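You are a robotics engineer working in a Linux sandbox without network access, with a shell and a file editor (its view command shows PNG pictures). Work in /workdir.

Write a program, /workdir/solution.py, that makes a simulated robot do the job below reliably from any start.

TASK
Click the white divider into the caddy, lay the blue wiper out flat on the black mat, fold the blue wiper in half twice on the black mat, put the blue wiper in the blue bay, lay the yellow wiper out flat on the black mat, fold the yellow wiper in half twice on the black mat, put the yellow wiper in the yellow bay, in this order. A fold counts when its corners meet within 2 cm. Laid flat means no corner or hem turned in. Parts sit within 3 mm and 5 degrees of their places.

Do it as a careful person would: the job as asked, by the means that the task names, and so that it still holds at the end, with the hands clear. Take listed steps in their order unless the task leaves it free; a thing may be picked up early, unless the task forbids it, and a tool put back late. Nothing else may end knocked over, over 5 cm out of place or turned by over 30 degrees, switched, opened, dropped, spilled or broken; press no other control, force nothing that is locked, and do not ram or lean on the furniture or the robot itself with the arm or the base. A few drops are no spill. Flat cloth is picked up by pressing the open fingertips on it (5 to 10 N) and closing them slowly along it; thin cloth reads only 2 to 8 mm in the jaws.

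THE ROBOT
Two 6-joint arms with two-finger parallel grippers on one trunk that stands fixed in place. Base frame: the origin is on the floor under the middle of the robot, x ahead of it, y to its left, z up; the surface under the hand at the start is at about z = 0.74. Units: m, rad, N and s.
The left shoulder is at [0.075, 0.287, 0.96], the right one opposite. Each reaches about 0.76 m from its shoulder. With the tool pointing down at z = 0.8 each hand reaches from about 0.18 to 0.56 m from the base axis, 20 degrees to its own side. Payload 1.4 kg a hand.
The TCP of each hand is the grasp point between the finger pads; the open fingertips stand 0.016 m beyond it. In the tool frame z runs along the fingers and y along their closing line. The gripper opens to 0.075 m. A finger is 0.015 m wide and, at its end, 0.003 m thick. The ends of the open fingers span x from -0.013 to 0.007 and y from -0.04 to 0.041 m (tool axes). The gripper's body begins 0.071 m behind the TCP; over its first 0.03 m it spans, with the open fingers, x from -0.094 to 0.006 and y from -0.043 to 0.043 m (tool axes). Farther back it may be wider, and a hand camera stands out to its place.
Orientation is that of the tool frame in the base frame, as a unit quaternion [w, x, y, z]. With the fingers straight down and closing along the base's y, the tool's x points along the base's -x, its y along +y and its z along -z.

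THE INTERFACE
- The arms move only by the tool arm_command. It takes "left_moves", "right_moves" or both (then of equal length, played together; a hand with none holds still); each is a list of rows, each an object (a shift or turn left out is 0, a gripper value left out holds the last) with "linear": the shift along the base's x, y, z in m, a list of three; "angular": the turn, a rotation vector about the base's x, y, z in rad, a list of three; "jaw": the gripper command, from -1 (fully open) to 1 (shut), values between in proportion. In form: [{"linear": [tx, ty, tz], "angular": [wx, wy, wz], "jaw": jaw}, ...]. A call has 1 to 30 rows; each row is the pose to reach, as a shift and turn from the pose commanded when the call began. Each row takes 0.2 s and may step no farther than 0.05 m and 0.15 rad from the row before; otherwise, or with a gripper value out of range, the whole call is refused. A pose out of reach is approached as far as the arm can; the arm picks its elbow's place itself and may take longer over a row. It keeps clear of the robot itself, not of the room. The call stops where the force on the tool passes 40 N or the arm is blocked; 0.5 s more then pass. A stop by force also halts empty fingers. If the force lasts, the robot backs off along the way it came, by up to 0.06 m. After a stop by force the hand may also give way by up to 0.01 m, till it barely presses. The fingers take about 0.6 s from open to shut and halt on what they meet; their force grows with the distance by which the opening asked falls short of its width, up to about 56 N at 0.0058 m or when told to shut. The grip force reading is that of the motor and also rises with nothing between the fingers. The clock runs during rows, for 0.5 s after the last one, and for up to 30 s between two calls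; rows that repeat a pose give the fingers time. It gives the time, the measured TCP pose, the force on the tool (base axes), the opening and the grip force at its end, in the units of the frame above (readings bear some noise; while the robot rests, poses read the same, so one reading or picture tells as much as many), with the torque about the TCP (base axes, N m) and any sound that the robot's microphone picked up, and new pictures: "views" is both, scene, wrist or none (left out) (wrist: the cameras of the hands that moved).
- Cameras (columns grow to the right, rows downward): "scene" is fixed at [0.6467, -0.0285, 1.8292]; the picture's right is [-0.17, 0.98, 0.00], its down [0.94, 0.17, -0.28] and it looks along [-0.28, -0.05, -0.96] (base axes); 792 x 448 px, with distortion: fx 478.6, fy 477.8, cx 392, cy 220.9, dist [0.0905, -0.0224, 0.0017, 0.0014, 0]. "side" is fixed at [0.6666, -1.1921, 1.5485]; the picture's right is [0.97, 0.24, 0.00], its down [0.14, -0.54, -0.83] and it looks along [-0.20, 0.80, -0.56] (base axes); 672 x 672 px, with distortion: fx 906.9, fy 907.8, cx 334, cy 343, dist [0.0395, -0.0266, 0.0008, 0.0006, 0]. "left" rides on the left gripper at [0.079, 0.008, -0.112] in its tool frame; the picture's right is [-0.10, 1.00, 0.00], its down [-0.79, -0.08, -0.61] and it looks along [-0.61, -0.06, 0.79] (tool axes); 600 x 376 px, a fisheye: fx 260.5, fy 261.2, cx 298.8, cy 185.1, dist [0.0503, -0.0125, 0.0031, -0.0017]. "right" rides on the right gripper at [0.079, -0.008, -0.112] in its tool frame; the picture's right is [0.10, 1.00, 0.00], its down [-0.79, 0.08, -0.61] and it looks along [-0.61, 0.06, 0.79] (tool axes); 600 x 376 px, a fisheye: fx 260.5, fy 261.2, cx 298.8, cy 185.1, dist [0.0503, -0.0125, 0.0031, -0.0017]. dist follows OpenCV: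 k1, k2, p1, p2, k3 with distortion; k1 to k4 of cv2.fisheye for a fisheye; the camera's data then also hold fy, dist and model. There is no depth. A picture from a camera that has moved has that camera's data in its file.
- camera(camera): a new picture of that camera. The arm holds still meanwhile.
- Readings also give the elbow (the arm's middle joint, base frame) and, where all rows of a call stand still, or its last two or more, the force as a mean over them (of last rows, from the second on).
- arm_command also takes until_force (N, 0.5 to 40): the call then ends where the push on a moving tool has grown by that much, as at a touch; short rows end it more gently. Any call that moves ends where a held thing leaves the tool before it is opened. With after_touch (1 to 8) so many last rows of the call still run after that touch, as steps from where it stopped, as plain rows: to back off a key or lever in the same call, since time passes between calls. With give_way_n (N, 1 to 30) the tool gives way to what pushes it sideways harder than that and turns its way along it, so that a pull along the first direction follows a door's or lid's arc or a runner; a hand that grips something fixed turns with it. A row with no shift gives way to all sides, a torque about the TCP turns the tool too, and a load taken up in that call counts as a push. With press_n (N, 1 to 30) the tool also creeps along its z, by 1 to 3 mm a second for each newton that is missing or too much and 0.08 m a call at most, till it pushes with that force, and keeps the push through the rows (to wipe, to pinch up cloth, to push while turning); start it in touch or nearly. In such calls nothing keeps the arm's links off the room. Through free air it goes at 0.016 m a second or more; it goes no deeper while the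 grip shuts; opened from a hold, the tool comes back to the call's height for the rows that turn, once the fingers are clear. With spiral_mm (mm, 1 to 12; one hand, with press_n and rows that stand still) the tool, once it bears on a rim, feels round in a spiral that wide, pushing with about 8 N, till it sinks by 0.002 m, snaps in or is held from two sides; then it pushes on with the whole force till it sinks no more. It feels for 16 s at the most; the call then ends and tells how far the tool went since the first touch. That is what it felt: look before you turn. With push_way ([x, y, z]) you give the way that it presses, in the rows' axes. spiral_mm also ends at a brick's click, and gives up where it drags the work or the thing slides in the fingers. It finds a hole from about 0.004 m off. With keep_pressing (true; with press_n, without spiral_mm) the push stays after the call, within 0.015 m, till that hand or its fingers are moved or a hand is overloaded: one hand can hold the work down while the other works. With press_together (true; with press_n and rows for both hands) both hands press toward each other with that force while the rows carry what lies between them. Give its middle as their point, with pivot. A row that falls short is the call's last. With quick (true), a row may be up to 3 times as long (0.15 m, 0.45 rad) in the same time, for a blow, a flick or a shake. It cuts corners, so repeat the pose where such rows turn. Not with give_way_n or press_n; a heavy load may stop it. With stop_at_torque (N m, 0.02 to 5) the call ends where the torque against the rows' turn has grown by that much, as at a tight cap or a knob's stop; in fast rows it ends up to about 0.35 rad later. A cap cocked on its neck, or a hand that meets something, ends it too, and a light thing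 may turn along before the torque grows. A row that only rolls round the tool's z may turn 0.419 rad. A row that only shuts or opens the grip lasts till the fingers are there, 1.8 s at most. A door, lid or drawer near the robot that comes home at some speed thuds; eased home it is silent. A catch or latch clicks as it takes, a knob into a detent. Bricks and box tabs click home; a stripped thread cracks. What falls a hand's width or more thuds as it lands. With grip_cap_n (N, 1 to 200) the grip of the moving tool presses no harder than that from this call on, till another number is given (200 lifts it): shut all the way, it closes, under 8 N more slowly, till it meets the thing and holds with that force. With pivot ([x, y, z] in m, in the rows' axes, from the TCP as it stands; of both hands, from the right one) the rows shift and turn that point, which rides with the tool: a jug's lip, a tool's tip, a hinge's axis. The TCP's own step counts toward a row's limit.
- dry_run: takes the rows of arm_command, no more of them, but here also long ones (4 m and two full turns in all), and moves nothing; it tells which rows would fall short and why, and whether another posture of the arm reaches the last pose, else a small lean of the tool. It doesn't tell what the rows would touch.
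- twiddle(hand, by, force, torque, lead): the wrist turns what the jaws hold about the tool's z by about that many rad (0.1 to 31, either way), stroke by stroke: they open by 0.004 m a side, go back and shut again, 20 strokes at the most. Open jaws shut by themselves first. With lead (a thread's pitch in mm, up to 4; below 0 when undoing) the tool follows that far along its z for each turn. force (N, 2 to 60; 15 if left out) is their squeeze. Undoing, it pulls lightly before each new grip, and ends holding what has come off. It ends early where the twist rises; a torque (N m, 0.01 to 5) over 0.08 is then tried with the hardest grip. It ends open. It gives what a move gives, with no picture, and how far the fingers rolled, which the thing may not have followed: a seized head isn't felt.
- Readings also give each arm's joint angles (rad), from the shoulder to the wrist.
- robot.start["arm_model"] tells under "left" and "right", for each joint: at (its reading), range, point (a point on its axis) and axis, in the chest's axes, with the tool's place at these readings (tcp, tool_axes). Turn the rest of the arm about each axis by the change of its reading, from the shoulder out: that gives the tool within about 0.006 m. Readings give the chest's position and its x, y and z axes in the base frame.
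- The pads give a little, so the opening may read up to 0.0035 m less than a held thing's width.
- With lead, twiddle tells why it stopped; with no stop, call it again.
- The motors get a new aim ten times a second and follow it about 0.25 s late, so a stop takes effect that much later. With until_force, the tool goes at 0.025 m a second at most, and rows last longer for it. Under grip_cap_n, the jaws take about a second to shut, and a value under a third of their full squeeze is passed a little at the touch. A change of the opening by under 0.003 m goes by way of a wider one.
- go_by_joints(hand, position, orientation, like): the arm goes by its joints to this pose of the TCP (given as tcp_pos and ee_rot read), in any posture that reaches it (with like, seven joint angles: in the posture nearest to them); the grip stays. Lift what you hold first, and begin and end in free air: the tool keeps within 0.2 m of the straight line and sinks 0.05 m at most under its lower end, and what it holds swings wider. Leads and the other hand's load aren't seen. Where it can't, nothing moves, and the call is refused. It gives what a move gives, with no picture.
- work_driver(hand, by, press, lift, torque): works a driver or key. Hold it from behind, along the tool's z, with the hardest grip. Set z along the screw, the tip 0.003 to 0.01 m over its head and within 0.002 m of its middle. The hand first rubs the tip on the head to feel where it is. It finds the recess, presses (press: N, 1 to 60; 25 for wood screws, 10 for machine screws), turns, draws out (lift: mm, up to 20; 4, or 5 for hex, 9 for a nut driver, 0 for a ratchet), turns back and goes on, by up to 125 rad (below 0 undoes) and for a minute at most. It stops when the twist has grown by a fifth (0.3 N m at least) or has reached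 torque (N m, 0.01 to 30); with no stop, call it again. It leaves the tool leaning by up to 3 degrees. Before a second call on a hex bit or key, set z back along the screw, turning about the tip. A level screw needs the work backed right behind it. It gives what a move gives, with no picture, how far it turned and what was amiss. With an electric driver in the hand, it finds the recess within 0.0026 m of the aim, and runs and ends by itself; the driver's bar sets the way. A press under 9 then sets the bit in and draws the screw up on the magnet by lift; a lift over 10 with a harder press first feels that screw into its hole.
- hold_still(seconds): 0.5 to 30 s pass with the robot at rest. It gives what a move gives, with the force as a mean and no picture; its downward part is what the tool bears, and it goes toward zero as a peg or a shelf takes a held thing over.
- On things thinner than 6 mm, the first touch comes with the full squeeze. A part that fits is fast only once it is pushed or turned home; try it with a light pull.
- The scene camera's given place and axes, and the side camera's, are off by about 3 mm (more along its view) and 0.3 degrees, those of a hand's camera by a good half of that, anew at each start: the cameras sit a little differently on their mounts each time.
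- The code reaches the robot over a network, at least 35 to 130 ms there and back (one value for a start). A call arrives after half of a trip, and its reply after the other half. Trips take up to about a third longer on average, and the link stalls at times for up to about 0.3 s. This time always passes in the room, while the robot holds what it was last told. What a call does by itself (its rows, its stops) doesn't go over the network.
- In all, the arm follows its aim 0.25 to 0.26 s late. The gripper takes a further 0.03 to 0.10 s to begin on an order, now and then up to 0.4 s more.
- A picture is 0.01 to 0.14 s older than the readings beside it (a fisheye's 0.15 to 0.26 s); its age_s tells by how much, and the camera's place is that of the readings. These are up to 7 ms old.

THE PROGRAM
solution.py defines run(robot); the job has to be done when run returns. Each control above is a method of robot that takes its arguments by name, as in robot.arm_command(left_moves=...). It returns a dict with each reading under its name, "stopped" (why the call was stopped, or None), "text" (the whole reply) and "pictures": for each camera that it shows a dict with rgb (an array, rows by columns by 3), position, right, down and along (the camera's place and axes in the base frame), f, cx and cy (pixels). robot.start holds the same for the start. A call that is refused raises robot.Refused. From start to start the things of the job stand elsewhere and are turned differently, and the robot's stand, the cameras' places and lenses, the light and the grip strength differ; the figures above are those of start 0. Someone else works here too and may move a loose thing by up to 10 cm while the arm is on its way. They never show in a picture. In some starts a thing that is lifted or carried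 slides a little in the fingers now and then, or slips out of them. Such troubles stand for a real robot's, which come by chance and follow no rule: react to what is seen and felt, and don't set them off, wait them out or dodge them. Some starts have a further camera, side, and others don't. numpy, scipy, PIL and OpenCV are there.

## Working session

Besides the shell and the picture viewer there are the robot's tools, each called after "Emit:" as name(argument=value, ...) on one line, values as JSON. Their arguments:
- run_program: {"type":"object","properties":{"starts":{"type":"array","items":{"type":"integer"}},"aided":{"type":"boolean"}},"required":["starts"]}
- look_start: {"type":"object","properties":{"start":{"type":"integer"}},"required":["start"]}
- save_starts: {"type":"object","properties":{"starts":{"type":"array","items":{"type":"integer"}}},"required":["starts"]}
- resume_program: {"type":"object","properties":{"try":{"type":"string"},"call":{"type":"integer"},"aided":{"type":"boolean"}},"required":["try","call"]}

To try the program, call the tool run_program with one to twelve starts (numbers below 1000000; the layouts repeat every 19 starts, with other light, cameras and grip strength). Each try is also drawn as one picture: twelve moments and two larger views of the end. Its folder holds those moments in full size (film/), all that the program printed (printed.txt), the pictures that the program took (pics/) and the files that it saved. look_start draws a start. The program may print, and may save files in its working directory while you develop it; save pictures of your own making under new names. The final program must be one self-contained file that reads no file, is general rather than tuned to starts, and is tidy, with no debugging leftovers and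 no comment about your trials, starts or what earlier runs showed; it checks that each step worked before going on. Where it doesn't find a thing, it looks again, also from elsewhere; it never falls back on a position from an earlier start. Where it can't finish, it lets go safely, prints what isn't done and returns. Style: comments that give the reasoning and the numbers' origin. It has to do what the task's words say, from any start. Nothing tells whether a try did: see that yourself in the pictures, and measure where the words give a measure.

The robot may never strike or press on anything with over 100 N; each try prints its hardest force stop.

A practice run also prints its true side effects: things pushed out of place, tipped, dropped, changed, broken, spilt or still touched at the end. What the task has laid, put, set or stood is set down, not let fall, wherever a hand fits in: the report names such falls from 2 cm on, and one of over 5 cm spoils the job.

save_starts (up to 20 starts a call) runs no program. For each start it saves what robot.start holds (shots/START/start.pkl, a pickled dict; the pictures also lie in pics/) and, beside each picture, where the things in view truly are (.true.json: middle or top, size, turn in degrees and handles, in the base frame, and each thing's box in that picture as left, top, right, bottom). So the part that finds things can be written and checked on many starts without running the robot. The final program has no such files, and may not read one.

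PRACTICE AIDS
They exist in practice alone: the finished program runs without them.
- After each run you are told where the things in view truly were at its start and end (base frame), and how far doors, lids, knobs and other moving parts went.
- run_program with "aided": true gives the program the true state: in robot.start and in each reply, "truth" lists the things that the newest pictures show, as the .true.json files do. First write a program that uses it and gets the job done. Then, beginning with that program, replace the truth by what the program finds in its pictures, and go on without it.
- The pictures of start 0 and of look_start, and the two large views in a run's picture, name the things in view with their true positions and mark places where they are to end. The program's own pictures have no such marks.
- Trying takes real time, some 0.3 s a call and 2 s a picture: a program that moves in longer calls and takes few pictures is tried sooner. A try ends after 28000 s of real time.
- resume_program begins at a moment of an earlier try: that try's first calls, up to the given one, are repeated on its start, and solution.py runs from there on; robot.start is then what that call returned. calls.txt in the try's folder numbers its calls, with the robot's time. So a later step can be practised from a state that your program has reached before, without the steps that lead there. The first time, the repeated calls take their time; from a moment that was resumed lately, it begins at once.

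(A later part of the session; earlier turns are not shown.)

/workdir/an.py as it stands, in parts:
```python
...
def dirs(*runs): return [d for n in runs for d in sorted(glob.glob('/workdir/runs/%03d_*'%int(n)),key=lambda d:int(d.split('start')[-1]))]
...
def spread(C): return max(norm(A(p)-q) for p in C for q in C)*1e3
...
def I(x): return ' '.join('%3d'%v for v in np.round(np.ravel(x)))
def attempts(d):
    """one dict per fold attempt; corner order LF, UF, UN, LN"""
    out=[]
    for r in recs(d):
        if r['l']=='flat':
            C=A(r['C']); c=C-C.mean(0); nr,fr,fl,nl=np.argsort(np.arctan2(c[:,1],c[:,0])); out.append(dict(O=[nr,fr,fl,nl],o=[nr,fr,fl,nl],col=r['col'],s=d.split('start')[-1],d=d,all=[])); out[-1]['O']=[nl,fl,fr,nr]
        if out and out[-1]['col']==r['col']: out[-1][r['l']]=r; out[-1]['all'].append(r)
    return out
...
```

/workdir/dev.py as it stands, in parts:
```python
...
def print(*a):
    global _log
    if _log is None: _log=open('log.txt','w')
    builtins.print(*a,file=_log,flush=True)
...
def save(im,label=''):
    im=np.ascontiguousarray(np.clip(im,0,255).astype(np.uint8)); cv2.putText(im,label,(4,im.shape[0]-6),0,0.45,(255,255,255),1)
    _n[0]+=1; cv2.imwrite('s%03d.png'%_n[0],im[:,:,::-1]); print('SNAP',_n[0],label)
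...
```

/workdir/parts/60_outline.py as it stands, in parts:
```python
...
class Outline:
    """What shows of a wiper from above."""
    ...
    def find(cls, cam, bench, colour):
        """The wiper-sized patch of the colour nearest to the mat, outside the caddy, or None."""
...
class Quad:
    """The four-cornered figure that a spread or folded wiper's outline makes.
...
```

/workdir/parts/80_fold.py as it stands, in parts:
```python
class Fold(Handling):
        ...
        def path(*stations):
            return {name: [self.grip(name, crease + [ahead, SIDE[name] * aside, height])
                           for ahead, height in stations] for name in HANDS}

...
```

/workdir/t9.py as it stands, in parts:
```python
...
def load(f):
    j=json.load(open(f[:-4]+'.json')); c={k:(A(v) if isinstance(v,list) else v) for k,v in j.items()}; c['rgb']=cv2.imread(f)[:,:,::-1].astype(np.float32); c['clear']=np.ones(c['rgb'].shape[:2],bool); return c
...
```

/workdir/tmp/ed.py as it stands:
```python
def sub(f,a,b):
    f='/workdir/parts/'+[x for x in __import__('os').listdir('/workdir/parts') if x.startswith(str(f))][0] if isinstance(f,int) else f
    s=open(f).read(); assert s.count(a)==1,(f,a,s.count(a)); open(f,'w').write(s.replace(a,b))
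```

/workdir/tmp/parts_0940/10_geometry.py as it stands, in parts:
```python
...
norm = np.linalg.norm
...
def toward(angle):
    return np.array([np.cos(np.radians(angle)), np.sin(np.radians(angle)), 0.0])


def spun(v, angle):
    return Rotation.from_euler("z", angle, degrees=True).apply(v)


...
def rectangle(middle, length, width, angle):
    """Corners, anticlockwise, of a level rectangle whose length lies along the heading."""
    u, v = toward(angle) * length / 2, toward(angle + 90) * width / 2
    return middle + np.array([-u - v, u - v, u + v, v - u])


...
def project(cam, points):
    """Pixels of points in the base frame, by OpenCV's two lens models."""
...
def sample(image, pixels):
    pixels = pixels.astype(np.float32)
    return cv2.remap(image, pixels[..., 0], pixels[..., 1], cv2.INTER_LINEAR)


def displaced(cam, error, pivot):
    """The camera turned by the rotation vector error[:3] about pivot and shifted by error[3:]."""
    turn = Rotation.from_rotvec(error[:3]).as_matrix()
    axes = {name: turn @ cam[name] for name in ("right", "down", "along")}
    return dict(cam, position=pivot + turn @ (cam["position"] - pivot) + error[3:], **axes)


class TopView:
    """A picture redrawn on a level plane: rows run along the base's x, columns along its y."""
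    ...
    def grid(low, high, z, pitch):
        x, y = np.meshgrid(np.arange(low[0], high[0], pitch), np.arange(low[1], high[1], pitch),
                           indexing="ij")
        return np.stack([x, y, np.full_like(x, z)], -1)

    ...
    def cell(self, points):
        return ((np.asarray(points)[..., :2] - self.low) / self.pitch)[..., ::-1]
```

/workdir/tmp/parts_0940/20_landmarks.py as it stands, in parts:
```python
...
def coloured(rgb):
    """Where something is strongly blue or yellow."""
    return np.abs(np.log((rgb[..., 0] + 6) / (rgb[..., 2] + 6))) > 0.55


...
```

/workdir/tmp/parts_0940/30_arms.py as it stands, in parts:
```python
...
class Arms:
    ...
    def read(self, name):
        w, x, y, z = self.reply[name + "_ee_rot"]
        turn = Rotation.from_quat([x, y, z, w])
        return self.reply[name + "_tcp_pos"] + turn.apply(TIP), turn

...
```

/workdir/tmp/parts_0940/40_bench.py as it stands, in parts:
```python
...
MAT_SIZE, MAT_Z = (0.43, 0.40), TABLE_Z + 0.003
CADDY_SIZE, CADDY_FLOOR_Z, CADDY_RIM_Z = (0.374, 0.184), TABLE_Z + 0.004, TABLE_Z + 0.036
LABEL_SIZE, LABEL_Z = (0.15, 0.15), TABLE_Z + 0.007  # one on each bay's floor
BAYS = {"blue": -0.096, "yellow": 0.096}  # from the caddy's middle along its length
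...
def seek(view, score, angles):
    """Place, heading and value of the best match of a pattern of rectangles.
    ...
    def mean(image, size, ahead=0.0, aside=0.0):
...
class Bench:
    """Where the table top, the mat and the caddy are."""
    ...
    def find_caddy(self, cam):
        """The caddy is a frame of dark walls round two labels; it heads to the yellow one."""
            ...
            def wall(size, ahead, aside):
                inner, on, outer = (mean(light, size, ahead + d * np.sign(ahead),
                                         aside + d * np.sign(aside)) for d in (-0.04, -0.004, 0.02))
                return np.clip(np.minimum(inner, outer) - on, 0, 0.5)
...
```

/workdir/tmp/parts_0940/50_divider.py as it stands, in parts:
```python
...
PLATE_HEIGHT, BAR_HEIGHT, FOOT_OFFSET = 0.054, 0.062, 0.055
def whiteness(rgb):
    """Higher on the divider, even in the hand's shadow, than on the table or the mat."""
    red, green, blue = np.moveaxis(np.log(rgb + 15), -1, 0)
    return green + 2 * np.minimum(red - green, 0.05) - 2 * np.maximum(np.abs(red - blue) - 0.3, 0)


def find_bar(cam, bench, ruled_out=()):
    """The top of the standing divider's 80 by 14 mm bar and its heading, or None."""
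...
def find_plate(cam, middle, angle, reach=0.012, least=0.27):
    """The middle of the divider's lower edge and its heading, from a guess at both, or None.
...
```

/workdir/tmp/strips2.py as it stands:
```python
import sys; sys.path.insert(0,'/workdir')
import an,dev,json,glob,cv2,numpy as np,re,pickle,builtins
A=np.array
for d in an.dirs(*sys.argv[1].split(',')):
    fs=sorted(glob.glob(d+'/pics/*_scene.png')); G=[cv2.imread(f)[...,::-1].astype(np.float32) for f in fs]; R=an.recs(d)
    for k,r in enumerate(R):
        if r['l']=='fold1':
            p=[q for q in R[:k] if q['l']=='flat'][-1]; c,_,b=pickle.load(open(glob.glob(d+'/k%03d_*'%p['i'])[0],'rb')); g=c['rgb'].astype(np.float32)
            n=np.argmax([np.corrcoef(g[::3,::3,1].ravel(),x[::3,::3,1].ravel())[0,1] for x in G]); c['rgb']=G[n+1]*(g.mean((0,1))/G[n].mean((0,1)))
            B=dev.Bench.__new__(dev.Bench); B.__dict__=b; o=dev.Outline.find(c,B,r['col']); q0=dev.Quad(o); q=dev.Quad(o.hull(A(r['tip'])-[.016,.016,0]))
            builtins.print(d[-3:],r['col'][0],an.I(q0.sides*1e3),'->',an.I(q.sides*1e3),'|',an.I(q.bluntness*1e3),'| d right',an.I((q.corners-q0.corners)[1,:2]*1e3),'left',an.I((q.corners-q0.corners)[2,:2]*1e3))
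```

```bash
cd /workdir; grep -n -B12 -A6 "TEST strip" runs/296_start256/log.txt | cut -c1-250 | head -60; cat tmp/strips.py; python3 tmp/strips.py 296
```

```text
126-REC 8 pinching_l
127-REC 9 pinching_r
128-#68 d_neatly/double/pinch/stay t230(+3.9) | l [0.3969, 0.0727, 0.7629] F[0.04, -0.01, 9.22] gap 2.1 g53 | r [0.4115, -0.172, 0.7562] F[-0.59, -1.42, 8.72] gap 2.5 g53
129-#69 d_neatly/double/rise/glide t232(+1.5) | l [0.3964, 0.073, 0.817] F[-0.5, 0.5, -1.7] gap 2.1 g53 | r [0.411, -0.1725, 0.8092] F[3.7, -0.1, -0.4] gap 2.5 g53
130-#70 _neatly/double/carry/glide t237(+5.0) | l [0.599, 0.0921, 0.9147] F[-5.2, 1.29, -1.29] gap 2.1 g54 | r [0.5958, -0.1718, 0.8983] F[-0.41, 0.63, 0.61] gap 2.5 g53
131-REC 10 hung1
132-#71 _neatly/double/carry/glide t243(+5.9) | l [0.3511, 0.0886, 0.767] F[2.08, -1.13, -0.27] gap 2.1 g53 | r [0.3507, -0.1686, 0.7612] F[0.24, -0.18, 0.23] gap 2.5 g53
133-   look l [ 1.6  0.5 -1.9] [ 4.4  2.7 -1.6] change [ 0.  -0.1  0. ] [0.5 1.2 0. ] sd 1.6
134-   look r [ 1.7 -4.4 -3.8] [ 5.2 -3.1  5.4] change [ 0.2 -0.3 -0.1] [ 0.6 -1.6  0.2] sd 0.7
135-#72 _neatly/double/let_go/stay t244(+1.7) | l [0.3478, 0.0914, 0.7662] F[1.12, -0.51, -0.64] gap 35.0 g0
136-#73 y/double/let_go/rise/glide t245(+1.0) | l [0.3459, 0.093, 0.8167] F[-0.3, 1.5, -1.0] gap 35.0 g0
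137-#74 y/double/park/travel/glide t252(+6.5) | l [0.106, 0.5705, 0.9437] F[-0.6, -2.08, -0.45] gap 35.0 g0
138:TEST strip 0.36 [  4. 328. 144. 294.] [ 9. 55. 22. 21.]
139-Folding the blue wiper: the corners of the first fold do not meet; starting over.
140-#75 neatly/put_down/rise/glide t253(+1.0) | r [0.3489, -0.1657, 0.7788] F[0.7, -0.7, -1.6] gap 2.5 g53
141-#76 /fold_neatly/put_down/stay t254(+1.4) | r [0.3488, -0.1662, 0.7787] F[-0.01, -0.25, -0.67] gap 40.2 g0
142-#77 neatly/put_down/rise/glide t256(+1.3) | r [0.3492, -0.1672, 0.8468] F[-0.3, 0.3, -1.1] gap 40.2 g0
143-#78 overview/park/travel/glide t260(+4.2) | r [0.1187, -0.5465, 0.9449] F[-0.5, 0.55, -1.11] gap 40.2 g0
144-REC 11 see
import sys; sys.path.insert(0,'/workdir')
import an,dev,json,glob,cv2,numpy as np,re
A=np.array
def cam(f):
    c={k:A(v) if isinstance(v,list) else v for k,v in json.load(open(f[:-3]+'json')).items()}; c['rgb']=cv2.imread(f)[...,::-1].astype(np.float32); c['clear']=np.ones(c['rgb'].shape[:2],bool); return c
it=[]
for d in an.dirs(*sys.argv[1].split(',')):
    fs=sorted(glob.glob(d+'/pics/*.png'))
    for i,f in enumerate(fs):
        # scene picture that follows a left+right pair by 4 calls and precedes a right picture
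        n=int(f.split('/')[-1][:3])
        if f.endswith('scene.png') and d+'/pics/%03d_left.png'%(n-4) in fs and d+'/pics/%03d_right.png'%(n-4) in fs and any(d+'/pics/%03d_right.png'%(n+k) in fs for k in (1,2,3)) and not any(d+'/pics/%03d_left.png'%(n+k) in fs for k in (1,2,3)):
            m=A([0.43,-0.04,0.745]); v=dev.TopView(cam(f),m-[.13,.2,0],m+[.13,.2,0],0.746,0.001); it.append((np.clip(v.rgb,0,255).astype(np.uint8)[...,::-1].copy(),d.split('start')[-1]+' %d'%n))
an.sheet(it,200)
```

View /workdir/tmp/a.png

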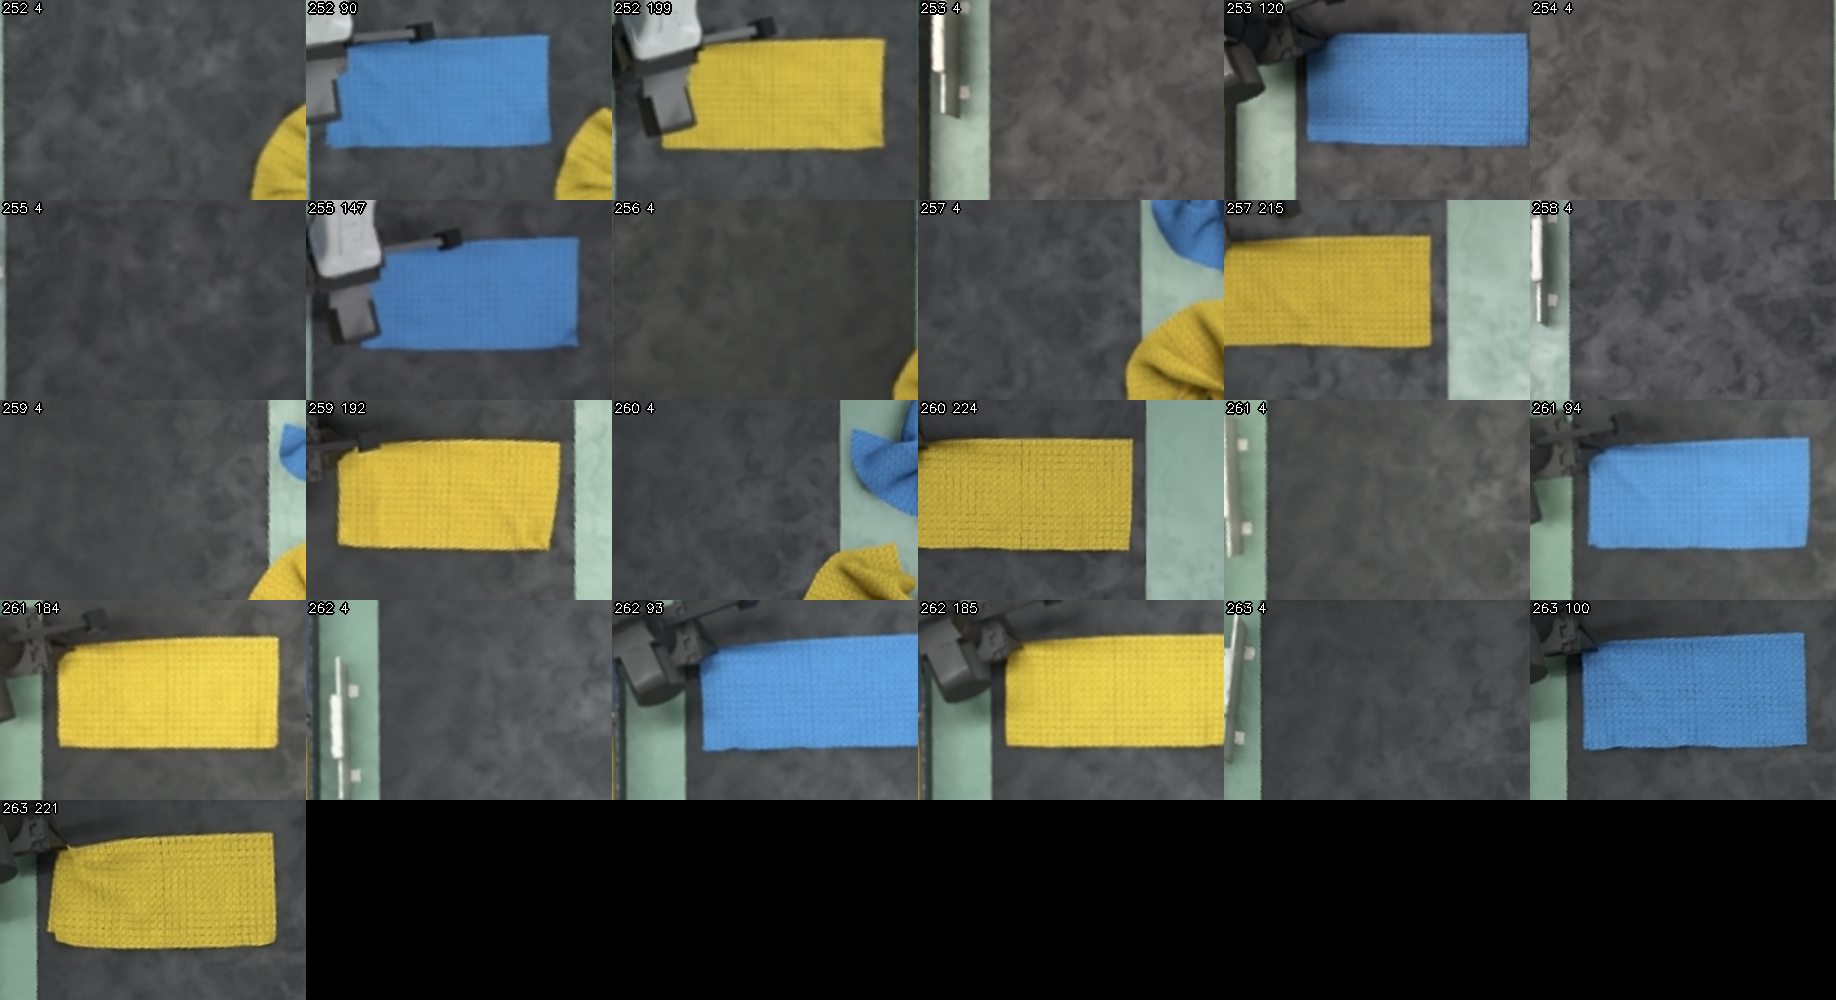

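```bash
cd /workdir; python3 an.py cone 296; python3 tmp/strips2.py 296; sed -n '/^def cone/,/^def /p' an.py; cat tmp/pl.py | head -40
```

```text
10:10:41
start shear | fold1 top-bottom x,y(along swing): lying, held | end P1 P2 P3 rel P4: x (y) (z) = spread flat top | stowed
 252b@60   7 r| -3   8,  4   8|  3   3  -3 ( 10   6   9) (  5   3   0) =12 10 16 @76| 11
 252y@159  5 r|  2  -1,  2   3| 10   8  -2 ( -7  -6   2) (  8   7   1) =17 15 15 @175| 17
 253b@89   1 r|  5  -4,  2   6| 10   2   3 ( -5  -3  -1) ( 12  12   0) =16 11 14 @106| 20
 253y@225 15 r| 10   7,  3   6|  9   8   8 (  4   5  11) ( 16  14  10) =19 14 24 @241| 20
 254b@58   2 r| -6   2,  6   7| -3  -4  -5 (  4   3   4) ( 12  10   3) =13  6 14 @75| 12
 254y@124  8 r|  2   5,  1   7| -4  -7   1 (  9   7   6) (  8   3   2) =13 10 18 @140| 12
 255b@113-12 r| -4 -10,  7   2| -8  -8  -6 ( -9  10  -6) ( 19  10   2) =22 19 25 @129| 24
 255y@187  9 r|  4   3, -1   7|  6   2   1 (  4   1   6) ( 10   3   2) =12  7 18 @203| 11
 256b@64  12
 257b@103 14 r| 11   6,  4   7|  2   2   8 ( 18  15  11) (  7   4  -3) =19 18 16 @119| 19  15
 257y@176  5 r|  1   7,  5   6| -6  -7   0 ( 20  16   9) ( -2  -1   1) =21 21 23 @193| 20
 259b@56  12 r|  1   5,  2   7|  3   1   1 (  8   6   6) (  6   5   2) =10  9 14 @73|  9
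 259y@155 11 r|  5  -1, -4   4|  0  -7  -1 ( -5  -6   4) ( 22  18  16) =23 12 23 @171| 21
 260b@83  21 r| 19  13,  2   6| 16  16  17 ( 15  11  18) (  6   4   1) =25 25 15 @99| 25  22
 260y@188  4 r|  1  -2,  1   5| -2  -6  -1 ( -1  -2   1) (  5   3   1) = 7  6 17 @205|  7
 261b@64   6 r| -2   3,  5  10|  0  -3  -2 (  3  -2   3) ( 13  10   7) =13  6 15 @80| 15
 261y@147  5 r|  4  -3, -3   2|  0  -3   3 (  5   5  -1) (  9   6   1) =10  8 22 @163|  8
 262b@63   8 r|  2   3,  1   5|  4   2   2 (  3   2   4) (  8   6   2) = 9  5 13 @80|  8
 262y@148  4 r|  5  -5, -2   1|  2  -2   2 (  0   1  -2) (  8   7   1) = 8  5 20 @164|  7
 263b@69  10 r|  4   5,  2   8|  3  -1   2 (  4   2   6) (  6   4   2) = 8  6 14 @85|  7
 263y@181 14 r|  0   6, 15  14| -6  -4  -1 ( 11  10   8) ( 10   2   2) =16 13 22 @198| 13
252 b 144 308 145 259 -> 145 297 145 294 |  11  20  20  19 | d right  -1  12 left   0   0
252 y 135 247 142 266 -> 144 285 142 290 |  11  17  19  17 | d right  -1 -39 left   0  -1
253 b 126 289 147 290 -> 139 291 147 292 |  16  18  17  17 | d right   0  -2 left   0   0
253 y 128 282 142 289 -> 134 285 143 291 |  17  21  20  19 | d right   0  -2 left   1   1
254 b 144 299 142 252 -> 145 292 144 293 |  10  19  20  15 | d right  -2   7 left   1   0
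254 y 139 302 142 255 -> 143 291 144 293 |  11  15  15  15 | d right   2  11 left   1   0
255 b 127 252 144 258 -> 145 281 145 292 |  10  15  19  20 | d right   0 -26 left   1   2
255 y 127 250 145 254 -> 144 279 144 290 |  10  15  17  17 | d right  -1 -27 left   0   1
257 b 132 291 141 289 -> 144 290 143 291 |  11  17  20  15 | d right   0   1 left   1   0
257 y 131 287 144 286 -> 144 290 144 286 |  12  22  18  15 | d right  -1  -1 left   0   1
259 b 109 286 143 295 -> 145 290 143 292 |  11  20  19  18 | d right   0  -2 left   1   3
259 y 114 275 139 292 -> 143 275 141 294 |  11  17  18  17 | d right   0   1 left   2   0
260 b 133 283 144 290 -> 144 284 146 290 |  11  15  17  15 | d right   1   0 left   1   0
260 y 136 288 143 289 -> 143 288 143 291 |  10  16  17  15 | d right  -1   0 left  -1   1
261 b 130 287 144 290 -> 145 288 144 292 |  11  24  18  17 | d right   0  -1 left   0   1
261 y 129 285 142 288 -> 145 285 142 287 |  11  18  18  17 | d right   1   0 left   0   0
262 b 131 288 148 291 -> 147 290 148 290 |  11  15  15  17 | d right   2  -1 left   0   1
262 y 132 289 145 285 -> 145 290 144 290 |  11  19  18  18 | d right   1   0 left  -1   1
263 b 137 291 146 291 -> 146 291 148 292 |  11  17  15  15 | d right   0   0 left   1   1
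263 y 120 301 145 284 -> 138 299 146 291 |  11  32  21  15 | d right   0   1 left   1   0
def cone(*runs):
    rows=[]
    print('start shear | fold1 top-bottom x,y(along swing): lying, held | end P1 P2 P3 rel P4: x (y) (z) = spread flat top | stowed')
    for d in dirs(*runs):
        for a in attempts(d):
            C=A(a['flat']['C'])[a['o']]; v=C[2]+C[3]-C[0]-C[1]; v/=norm(v); V=re.search('VARIANT '+a['col']+' (.)',open(d+'/log.txt').read()); o='%s%4s%s@%-3d'%(V[1] if V else '',a['s'],a['col'][0],a['flat']['call'])+I(A([C[2]-C[3]+C[1]-C[0]])@v*500)
            if 'fold1' in a:
                h=a['fold1']['hand']; O=a['o'] if h=='right' else a['o'][::-1]; g=lambda r:A(r['C'])[O]*[1e3,1e3 if h=='right' else -1e3,1e3]; S=g(a['fold1']); o+=' %s|'%h[0]+I((S[2]-S[3])[:2])+','+I((S[1]-S[0])[:2])
            if 'fold2' in a: S=g(a['fold2']); S=S-S[3]; o+='|'+I(S[:3,0])+' ('+I(S[:3,1])+') ('+I(S[:3,2])+') =%2.0f %2.0f %2.0f @%d'%(spread(S/1e3),spread(S[:,:2]/1e3),a['fold2']['top']*1e3-743,a['fold2']['call'])
            if 'stow' in a: o+='|'+I([spread(r['C']) for r in a['all'] if r['l']=='stow'][1:])
            rows.append(o)
    print('\n'.join(sorted(rows)))
def stows(*runs):
import sys; sys.path.insert(0,'/workdir')
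from dev import *
def asym(l,pic=True):
    def f(s,*a):
        C=own(s.colour)
        if l=='pinching': c=C-C.mean(0); s.o=np.argsort(np.arctan2(c[:,1],c[:,0]))
        C=C[s.o]+s.bench.mat-TRUTH['black mat']['top']; o=l
        for h,(n,f) in (('left',(3,2)),('right',(0,1))):
            t=s.arms.where(h)[0]; o+=' | %s near %.0f far %.0f gap %.1f'%(h[0],norm(C[n]-t)*1e3,norm(C[f]-t)*1e3,s.arms.gap(h)*1e3)
            if pic: c=s.arms.look(h); rec(s,l+h[0],c['rgb'][40:340]*1.3); keep(s,c,l+h[0]); o+=' roll %.1f F %.1f'%(tool_angles(c['hand'][1])[2],s.arms.push(h))
        builtins.print(o)
    return f
HOOK.update(pinching=asym('pinching'),pinched=asym('pinched'),hung1=asym('hung',False),fold1=asym('fold1',False))
```

```bash
cd /workdir; cat > tmp/p258.py <<'E'
import sys; sys.path.insert(0,'/workdir')
import subprocess,json,cv2,numpy as np,glob,re
src=''.join(open(f).read() for f in sorted(glob.glob('/workdir/parts/*.py')))
exec(src)
A=np.array
def cam(f):
    c={k:A(v) if isinstance(v,list) else v for k,v in json.load(open(f[:-3]+'json')).items()}; c['rgb']=cv2.imread(f)[...,::-1].astype(np.float32); c['clear']=np.ones(c['rgb'].shape[:2],bool)
    g=c['rgb'][60:200,400:520].reshape(-1,3).mean(0); c['rgb']*=g.mean()/g; return c
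ims=[]
for n,tip,e in (('005',[0.3731+.003,-0.2179,0.853],[-1.7,3.1,-1.6,32,-2.2,2.6]),('017',[0.3434+.003,-0.218,0.8494],[-1.7,2.4,-1.6,30.4,-2.5,3.4])):
    e=A(e,float); e[:3]=np.radians(e[:3]); e[3:]/=1e3
    c=displaced(cam('runs/296_start258/pics/%s_right.png'%n),e,A(tip))
    m=A([.375,-.218,.74]); print(find_plate(c,m,0,0.018))
    f=m-toward(0)*FOOT_OFFSET
    lo,hi=(TopView(c,f-.043,f+.043,f[2]+z,0.0002) for z in (0.002,PLATE_HEIGHT))
    w=whiteness(lo.rgb); w=np.clip((w-4.2)*180,0,255)
    ims.append(np.hstack([lo.rgb[:430,:430],np.dstack([w]*3)[:430,:430],hi.rgb[:430,:430]]))
cv2.imwrite('tmp/a.png',np.clip(np.vstack(ims),0,255).astype(np.uint8)[...,::-1])
E
python3 tmp/p258.py; cat tmp/shr2.py; sed -n '/^def attempts/,/^def /p;/^def recs/,/^def /p;/^def dirs/,/^def /p' an.py
```

```text
TEST plate [-0.73397724  1.63660606  0.        ] 4.0 0.22451519966125488
None
TEST plate [ 13. -11.   0.] 0.0 0.01651669666171074
None
import sys; sys.path.insert(0,'/workdir')
from dev import *
import an
from multiprocessing import Pool
sh=lambda C:(norm((C[2]-C[0])[:2])-norm((C[3]-C[1])[:2]))*707
def one(d):
    rows=[];R={r['i']:r for r in an.recs(d)}; o=[]; stop=False; n={}
    for l in open(d+'/log.txt'):
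        m=re.match(r'REC (\d+) (see|flat)',l)
        if m and 'C' in R[int(m[1])]:
            r=R[int(m[1])]; C=A(r['C']); c=C-C.mean(0); k=np.argsort(np.arctan2(c[:,1],c[:,0]))
            if m[2]=='flat':
                n[r['col']]=n.get(r['col'],0)+1
                if o: o=A(o); rows.append((o[-1,1],'o%d %s%s.%d first %s last %s mean %s'%(1-k[0]%2,d.split('start')[-1],r['col'][0],n[r['col']],an.I(o[0]),an.I(o[-1]),an.I(o.mean(0)))))
                o=[]
            elif r['share']>.85 and not stop:
                cam,T,b=pickle.load(open(glob.glob(d+'/k%03d_*see.pkl'%r['i'])[0],'rb')); B=Bench.__new__(Bench); B.__dict__=b
                ol=Outline.find(cam,B,r['col']); q=Quad(ol); e=[np.ptp(ol.points@toward(a)) for a in q.outs[:2]]
                p=spun(ol.view.points[ol.mask]-ol.middle,-q.angle); mom=(p[:,0]*p[:,1]).mean()*12/.285*1e3
                o.append([q.shear*1e3,(e[0]-e[1])*707,mom,sh(C[k])])
        elif l.startswith('TEST hang'): o=[]; stop=False
        elif l.startswith(('TEST smooth [2, 0]','TEST smooth [3, 1]')): stop=True
    return rows
rows=sum(Pool(8).map(one,an.dirs(*sys.argv[1:])),[])
builtins.print('\n'.join(r[1] for r in sorted(rows) if -8<r[0]<9 or (r[0]>0)!=(r[1][1]=='1')),len(rows))
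def dirs(*runs): return [d for n in runs for d in sorted(glob.glob('/workdir/runs/%03d_*'%int(n)),key=lambda d:int(d.split('start')[-1]))]
def recs(d): return [json.loads(l) for l in open(d+'/rec.jsonl')] if os.path.exists(d+'/rec.jsonl') else []
def recs(d): return [json.loads(l) for l in open(d+'/rec.jsonl')] if os.path.exists(d+'/rec.jsonl') else []
def spread(C): return max(norm(A(p)-q) for p in C for q in C)*1e3
def attempts(d):
    """one dict per fold attempt; corner order LF, UF, UN, LN"""
    out=[]
    for r in recs(d):
        if r['l']=='flat':
            C=A(r['C']); c=C-C.mean(0); nr,fr,fl,nl=np.argsort(np.arctan2(c[:,1],c[:,0])); out.append(dict(O=[nr,fr,fl,nl],o=[nr,fr,fl,nl],col=r['col'],s=d.split('start')[-1],d=d,all=[])); out[-1]['O']=[nl,fl,fr,nr]
        if out and out[-1]['col']==r['col']: out[-1][r['l']]=r; out[-1]['all'].append(r)
    return out
def sheet(items,h=200,W=1950):
```

View /workdir/tmp/a.png

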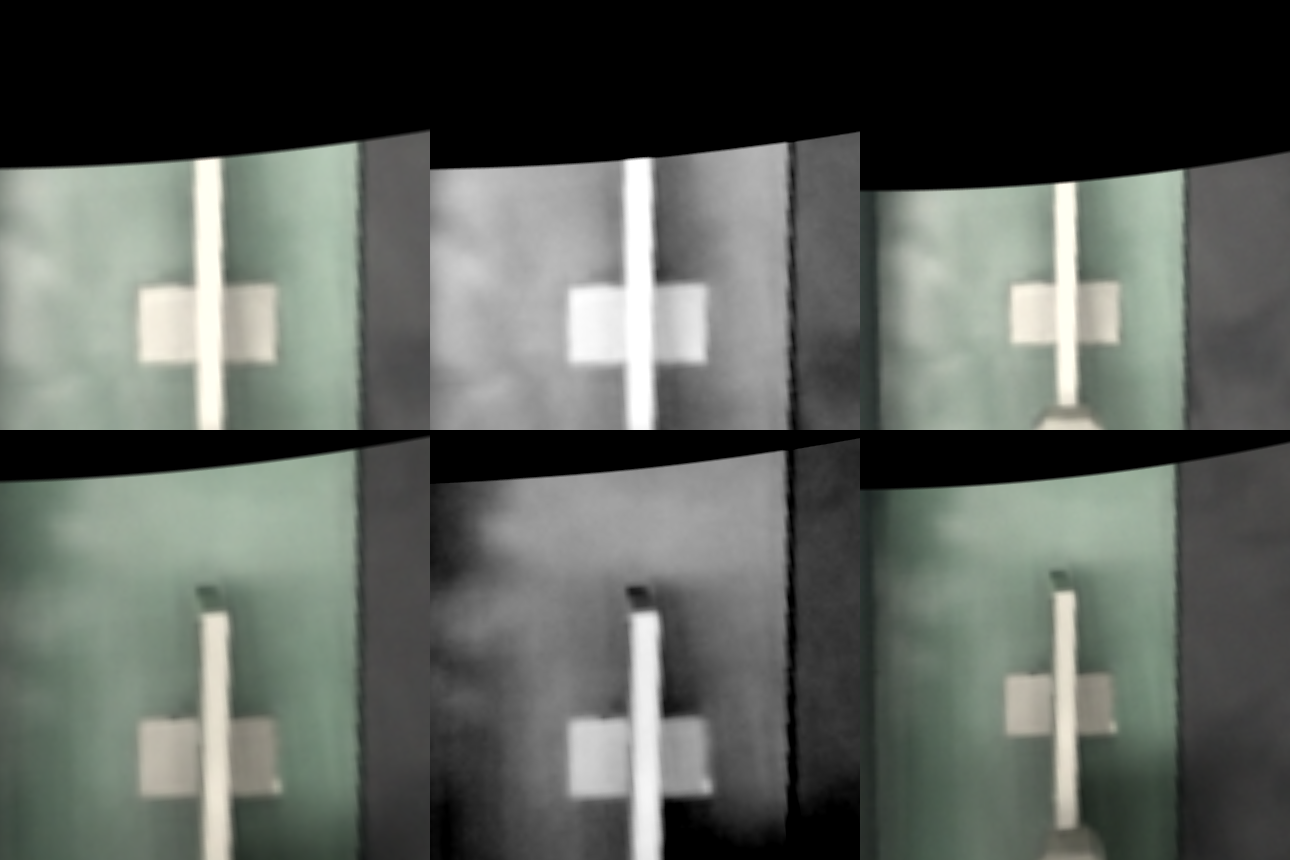

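Emit:
save_starts(starts=[258])

```text
shots/258: start.pkl, pics/000_scene.true.json, pics/000_right.true.json, pics/000_left.true.json, pics/000_side.true.json
```

```bash
cd /workdir; python3 -c "
import json,glob
for f in glob.glob('shots/258/pics/*scene.true.json'):
    t=json.load(open(f))
    for x in (t if isinstance(t,list) else t.get('things',t)): print(str(x)[:200])
"
cat > tmp/p258b.py <<'E'
exec(open('/workdir/tmp/p258.py').read().split('ims=[]')[0])
f='runs/296_start258/pics/004_scene.png'
c={k:A(v) if isinstance(v,list) else v for k,v in json.load(open(f[:-3]+'json')).items()}; c['rgb']=cv2.imread(f)[...,::-1].astype(np.float32); c['clear']=np.ones(c['rgb'].shape[:2],bool)
B=Bench(c); B.find_caddy(c); print(B.mat,B.mat_angle,B.caddy,B.caddy_angle,B.table); print(find_bar(c,B))
v=TopView(c,A([.28,-.28,0]),A([.5,-.16,0]),.801,.0003); im=np.clip(v.rgb,0,255).astype(np.uint8)[...,::-1].copy()
cv2.polylines(im,[v.cell(rectangle(A([.375,-.218,0]),.08,.014,0)).astype(np.int32)],1,(0,0,255))
w=np.clip((whiteness(v.rgb)-4.2)*180,0,255).astype(np.uint8)
cv2.imwrite('tmp/a.png',np.hstack([im,np.dstack([w]*3)]))
E
python3 tmp/p258b.py
```

```text
{'name': 'white divider', 'centre': [0.37, -0.22, 0.771], 'size': [0.179, 0.028, 0.062], 'yaw': 0.0, 'tilt': 0, 'foot_top_z': [0.74, 0.802], 'box': [280, 188, 309, 262]}
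{'name': 'blue wiper', 'centre': [0.295, 0.321, 0.76], 'corners': [[0.246, 0.421, 0.757], [0.22, 0.318, 0.744], [0.363, 0.217, 0.748], [0.409, 0.312, 0.752]], 'top_z': 0.803, 'own_corners': [[0.241, 0
{'name': 'black mat', 'top': [0.42, 0.01, 0.743], 'size': [0.4, 0.43], 'yaw': -90.0}
{'name': 'blue bay', 'top': [0.306, -0.36, 0.744], 'size': [0.178, 0.18], 'yaw': -90.0}
{'name': 'yellow wiper', 'centre': [0.557, 0.359, 0.758], 'corners': [[0.602, 0.432, 0.741], [0.429, 0.354, 0.741], [0.534, 0.247, 0.742], [0.625, 0.281, 0.741]], 'top_z': 0.798, 'own_corners': [[0.55
{'name': 'yellow bay', 'top': [0.494, -0.36, 0.744], 'size': [0.178, 0.18], 'yaw': -90.0}
{'name': 'wiper caddy', 'centre': [0.4, -0.36, 0.758], 'size': [0.186, 0.376, 0.036], 'yaw': -90.0, 'tilt': 0, 'foot_top_z': [0.74, 0.776], 'box': [165, 138, 298, 308]}
[0.42462074 0.01048011 0.743     ] 0.1065481570698756 [ 0.23501538 -0.35857299  0.744     ] -179.933721638884 [[ 0.175 -0.615  0.74 ]
 [ 0.89  -0.615  0.74 ]
 [ 0.89   0.585  0.74 ]
 [ 0.175  0.585  0.74 ]]
TEST bar [ 0.375 -0.218  0.801] 0.0 0.6876940131187439
(array([ 0.375, -0.218,  0.801]), 0.0)
```

View /workdir/tmp/a.png

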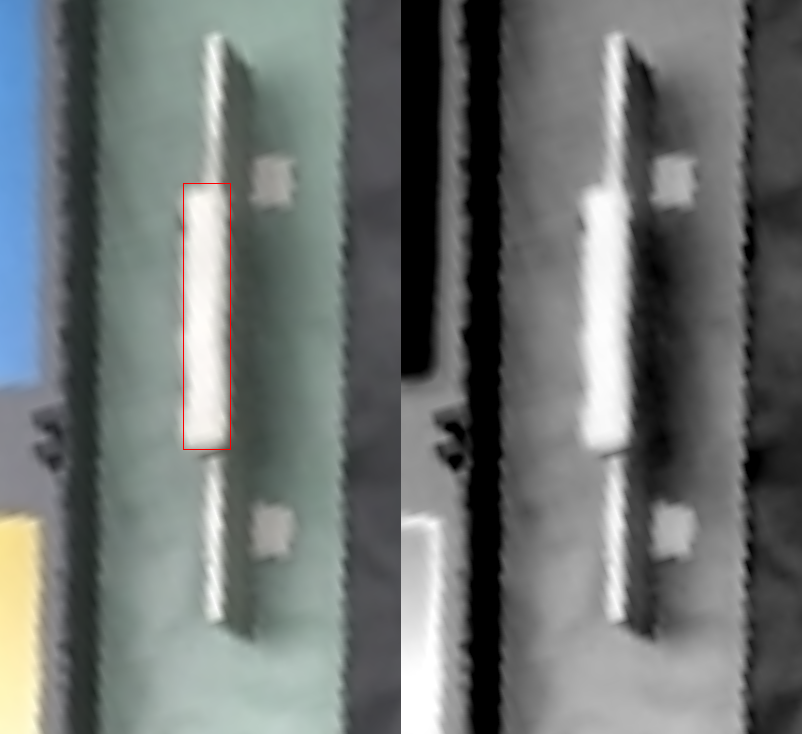

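```bash
cd /workdir; cp -r parts tmp/parts_1012; cd tmp; cat ed.py; cat > e297.py <<'E'
from ed import sub
sub(40,'''            return sum(wall((0.008, 0.12), s * length / 2, 0) + wall((0.3, 0.008), 0, s * width / 2)
                       for s in (1, -1)) / 2

        middle, angle, value = seek(view, frame, range(-90, 90, 3))
        if value < 0.6:  # four plain walls give 1
''','''            walls = sum(wall((0.008, 0.12), s * length / 2, 0) + wall((0.3, 0.008), 0, s * width / 2)
                        for s in (1, -1))
            bays = np.minimum(*(mean(label, LABEL_SIZE, ahead) for ahead in BAYS.values()))
            return walls / 2 + np.minimum(bays, 0.5)

        middle, angle, value = seek(view, frame, range(-90, 90, 3))
        print("TEST frame", round(value, 2))
        if value < 0.8:  # four plain walls give 1, and two labels 0.5
''')
sub(40,'''        length, width = CADDY_SIZE

''','''        label = coloured(view.rgb) | (view.rgb.max(-1) > 200)  # glare bleaches it
        length, width = CADDY_SIZE

''')
sub(40,'''            walls = sum(wall((0.008, 0.12), s * length / 2, 0) + wall((0.3, 0.008), 0, s * width / 2)
                        for s in (1, -1))''','''            walls = sum(wall((0.008, 0.12), s * length, 0) + wall((0.3, 0.008), 0, s * width)
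                        for s in (0.5, -0.5))''')
E
python3 e297.py; cd ..; cat > tmp/cad.py <<'E'
import sys,json,cv2,numpy as np,glob,re,os
cv2.setNumThreads(1)
exec(''.join(open(f).read() for f in sorted(glob.glob('/workdir/parts/*.py'))).replace('print("TEST frame",','LOG.append('))
A=np.array; LOG=[]
def cam(f):
    c={k:A(v) if isinstance(v,list) else v for k,v in json.load(open(f[:-3]+'json')).items()}; c['rgb']=cv2.imread(f)[...,::-1].astype(np.float32); c['clear']=np.ones(c['rgb'].shape[:2],bool); return c
def one(d):
    fs=sorted(glob.glob(d+'/pics/*_scene.png')); o=[]
    try:
        c=cam(fs[1]); B=Bench(c); seen=sample(c['rgb'],project(c,TopView.grid(B.mat-.14,B.mat+.14,MAT_Z,.005))); grey=seen[(seen.min(-1)>25)&(seen.min(-1)>.7*seen.max(-1))]; t=np.float32(grey.mean()/grey.mean(0))
        for f in (fs[1],fs[-1]):
            c=cam(f); c['rgb']*=t
            try: B.find_caddy(c); o.append((LOG[-1],d[-12:],f[-13:-10],((B.caddy-B.mat-[-.02,-.37,0])[:2]*1e3).round(),round(B.caddy_angle,1)))
            except Trouble: o.append((LOG[-1],d[-12:],f[-13:-10],A([999,999]),0))
    except Exception as e: print(d,e)
    return o
from multiprocessing import Pool
ds=[d for d in glob.glob('/workdir/runs/2[89]*') if int(d.split('/')[-1][:3])>=286]
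R=sorted(sum(Pool(os.cpu_count()).map(one,ds),[]),key=lambda r:r[0]); print(len(R))
for r in R[:8]: print(r)
print('off')
for r in R:
    if abs(r[3]).max()>4 or abs(r[4])>2: print(r)
E
time python3 tmp/cad.py
```

```text
def sub(f,a,b):
    f='/workdir/parts/'+[x for x in __import__('os').listdir('/workdir/parts') if x.startswith(str(f))][0] if isinstance(f,int) else f
    s=open(f).read(); assert s.count(a)==1,(f,a,s.count(a)); open(f,'w').write(s.replace(a,b))
110
(1.23, '294_start245', '001', array([0., 1.]), np.float64(-0.2))
(1.26, '294_start245', '436', array([0., 1.]), np.float64(-0.2))
(1.33, '296_start254', '001', array([ 1., -0.]), np.float64(0.1))
(1.34, '296_start256', '001', array([-1.,  0.]), np.float64(-0.1))
(1.34, '296_start256', '245', array([-1.,  0.]), np.float64(-0.2))
(1.34, '289_start220', '001', array([-2., -1.]), np.float64(-0.2))
(1.38, '289_start220', '195', array([-2., -0.]), np.float64(-0.2))
(1.38, '296_start254', '190', array([1., 0.]), np.float64(0.1))
off
(1.45, '289_start230', '231', array([5., 4.]), np.float64(0.7))
(1.5, '296_start253', '290', array([-3., -5.]), np.float64(-0.1))
real	3m31.822s
user	6m56.467s
sys	0m2.868s
```

```bash
cd /workdir; cat > tmp/shr3.py <<'E'
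import sys; sys.path.insert(0,'/workdir')
import an,json,cv2,numpy as np,glob,pickle,os
cv2.setNumThreads(1)
exec(''.join(open(f).read() for f in sorted(glob.glob('/workdir/parts/*.py'))))
A=np.array
def one(d):
    rows=[]
    for a in an.attempts(d):
        r=a['flat']; C=A(r['C'])[a['o']]; v=C[2]+C[3]-C[0]-C[1]; v/=norm(v); t=(C[2]-C[3]+C[1]-C[0])@v*500
        k=glob.glob(d+'/k%03d_*'%r['i'])
        if not k or 'fold2' not in a: continue
        cam,T,b=pickle.load(open(k[0],'rb')); B=Bench.__new__(Bench); B.__dict__=b
        ol=Outline.find(cam,B,r['col']); q=Quad(ol); U=A(q.unbent)
        su=(norm(U[2]-U[0])-norm(U[3]-U[1]))*707
        p=spun(ol.view.points[ol.mask]-ol.middle,-q.angle); mom=(p[:,0]*p[:,1]).mean()*12/.285*1e3
        S=A(a['fold1']['C'])[a['o']]*1e3; E=A(a['fold2']['C'])[a['o']]
        row=[int(a['s']),t,q.shear*1e3,su,mom,(q.diagonals[0]-q.diagonals[1])*707,*(q.tucks*1e3),*(C[:,2]*1e3-744),*(S[2]-S[3])[:2],*(S[1]-S[0])[:2],an.spread(E),an.spread(E[:,:2])]
        k=glob.glob(d+'/k%03d_*'%a['fold2']['i'])
        cam,T,b=pickle.load(open(k[0],'rb')); ol=Outline.find(cam,B,r['col']); q=Quad(ol)
        rows.append(row+[*(q.sides*1e3),q.bluntness[2]*1e3,q.waviness*1e3,q.tucks[2]*1e3,q.shear*1e3])
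    return rows
from multiprocessing import Pool
R=A(sum(Pool(os.cpu_count()).map(one,an.dirs(*sys.argv[1:])),[])); np.save('/workdir/tmp/shr3.npy',R)
print('start| true quad unbent mom diag | tucks | z | f1 lying held | spread planar | sides blunt wav tuck shear')
for r in R[np.argsort(R[:,18])]: print(int(r[0]),'|',an.I(r[1:6]),'|',an.I(r[6:10]),'|',an.I(r[10:14]),'|',an.I(r[14:18]),'|',an.I(r[18:20]),'|',an.I(r[20:]))
for i in (2,3,4,5): print(i,(R[:,i]-R[:,1]).mean().round(1),(R[:,i]-R[:,1]).std().round(1),[np.corrcoef(R[:,i],R[:,j])[0,1].round(2) for j in (1,14,15,16,17)])
print([np.corrcoef(R[:,1],R[:,j])[0,1].round(2) for j in (1,14,15,16,17)])
E
python3 tmp/shr3.py 290 291 292 293 295 296
```

```text
start| true quad unbent mom diag | tucks | z | f1 lying held | spread planar | sides blunt wav tuck shear
260 |   4   5   3   3   3 |   2   3   5   5 |   0   3   0   1 |   1  -2   1   5 |   7   6 | 148 142 149 143  15   4 214  -3
263 |  10   9   8   9   9 |   1   1   3   5 |   0   0   5   0 |   4   5   2   8 |   8   6 | 146 148 150 145  14   2 226  -1
262 |   4   2   0   1   2 |   4   4   4   6 |   0   0   1   0 |   5  -5  -2   1 |   8   5 | 145 143 147 145  18   3 226  -1
262 |   8   7   4   6   8 |   2   4   1   4 |   0   0   0   0 |   2   3   1   5 |   9   5 | 145 144 149 147  15   2 211  -3
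259 |  12   8  10  10  11 |   4   3   9  11 |   0   0   0  13 |   1   5   2   7 |  10   9 | 146 145 145 145  17   2 225  -3
261 |   5   2  -1   2   5 |   2   6   4   8 |   0   0   0   8 |   4  -3  -3   2 |  10   8 | 144 140 143 141  18   2 223  -2
252 |   7   8   7   7   6 |   3   2   6   6 |   0   0   0   0 |  -3   8   4   8 |  12  10 | 145 147 150 145  19   2 211  -6
255 |   9   7   8   7   7 |   7   3   3   5 |   8   3   2   0 |   4   3  -1   7 |  12   7 | 145 142 150 144  16   2 198  -7
254 |   8   6   4   6   7 |   4   6   2   5 |   7   8   1   0 |   2   5   1   7 |  13  10 | 145 142 149 141  18   2 243   1
254 |   2   3   7   4   2 |   3  -2   9   6 |   0   2   0   3 |  -6   2   6   7 |  13   6 | 144 146 147 144  15   2 216  -4
261 |   6   6   8   7   6 |   2   3  10   5 |   0   0   8   1 |  -2   3   5  10 |  13   6 | 147 145 146 144  18   2 218  -3
263 |  14   9   9  10  14 |   0   6   5   5 |   0  14   4   0 |   0   6  15  14 |  16  13 | 146 148 144 146  22   2 203  -6
253 |   1  -1  -1  -1   1 |   2   6   4   4 |   0   0   0   0 |   5  -4   2   6 |  16  11 | 145 146 153 146  23   2 237   0
252 |   5   7  -1   3   3 |   3   6   3   7 |   3   0   3   0 |   2  -1   2   3 |  17  15 | 143 145 154 143  20   3 224  -2
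253 |  15   8   4   8  14 |   5   6   1  14 |   1   0   2   5 |  10   7   3   6 |  19  14 | 144 143 143 145  15   3 214  -3
257 |  14  10  10   9  10 |   2   1   8   9 |   0   0   0   0 |  11   6   4   7 |  19  18 | 146 144 148 143  23   3 249   1
257 |   5   6   9   7   6 |   8   3   4   4 |   0   3   4   0 |   1   7   5   6 |  21  21 | 145 143 150 143  26   3 255   0
255 | -12  -2  -9  -6  -7 |   5   8  11  10 |  10  10   6   2 |  -4 -10   7   2 |  22  19 | 148 150 145 150  22   3 256   5
259 |  11   1   1   2   5 |   2   5   8  11 |   0   1  10  12 |   5  -1  -4   4 |  23  12 | 144 142 141 146  15   3 192  -6
260 |  21   8   9  10  12 |   1   2   8  11 |   0   2   3   0 |  19  13   2   6 |  25  25 | 146 144 147 144  15   4 223  -3
2 -2.0 4.6 [np.float64(0.73), np.float64(0.27), np.float64(0.84), np.float64(0.27), np.float64(0.58)]
3 -2.9 4.5 [np.float64(0.72), np.float64(0.19), np.float64(0.87), np.float64(0.25), np.float64(0.7)]
4 -2.3 3.7 [np.float64(0.84), np.float64(0.32), np.float64(0.92), np.float64(0.26), np.float64(0.7)]
5 -1.2 2.5 [np.float64(0.94), np.float64(0.53), np.float64(0.84), np.float64(0.14), np.float64(0.57)]
[np.float64(1.0), np.float64(0.68), np.float64(0.82), np.float64(-0.04), np.float64(0.44)]
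```

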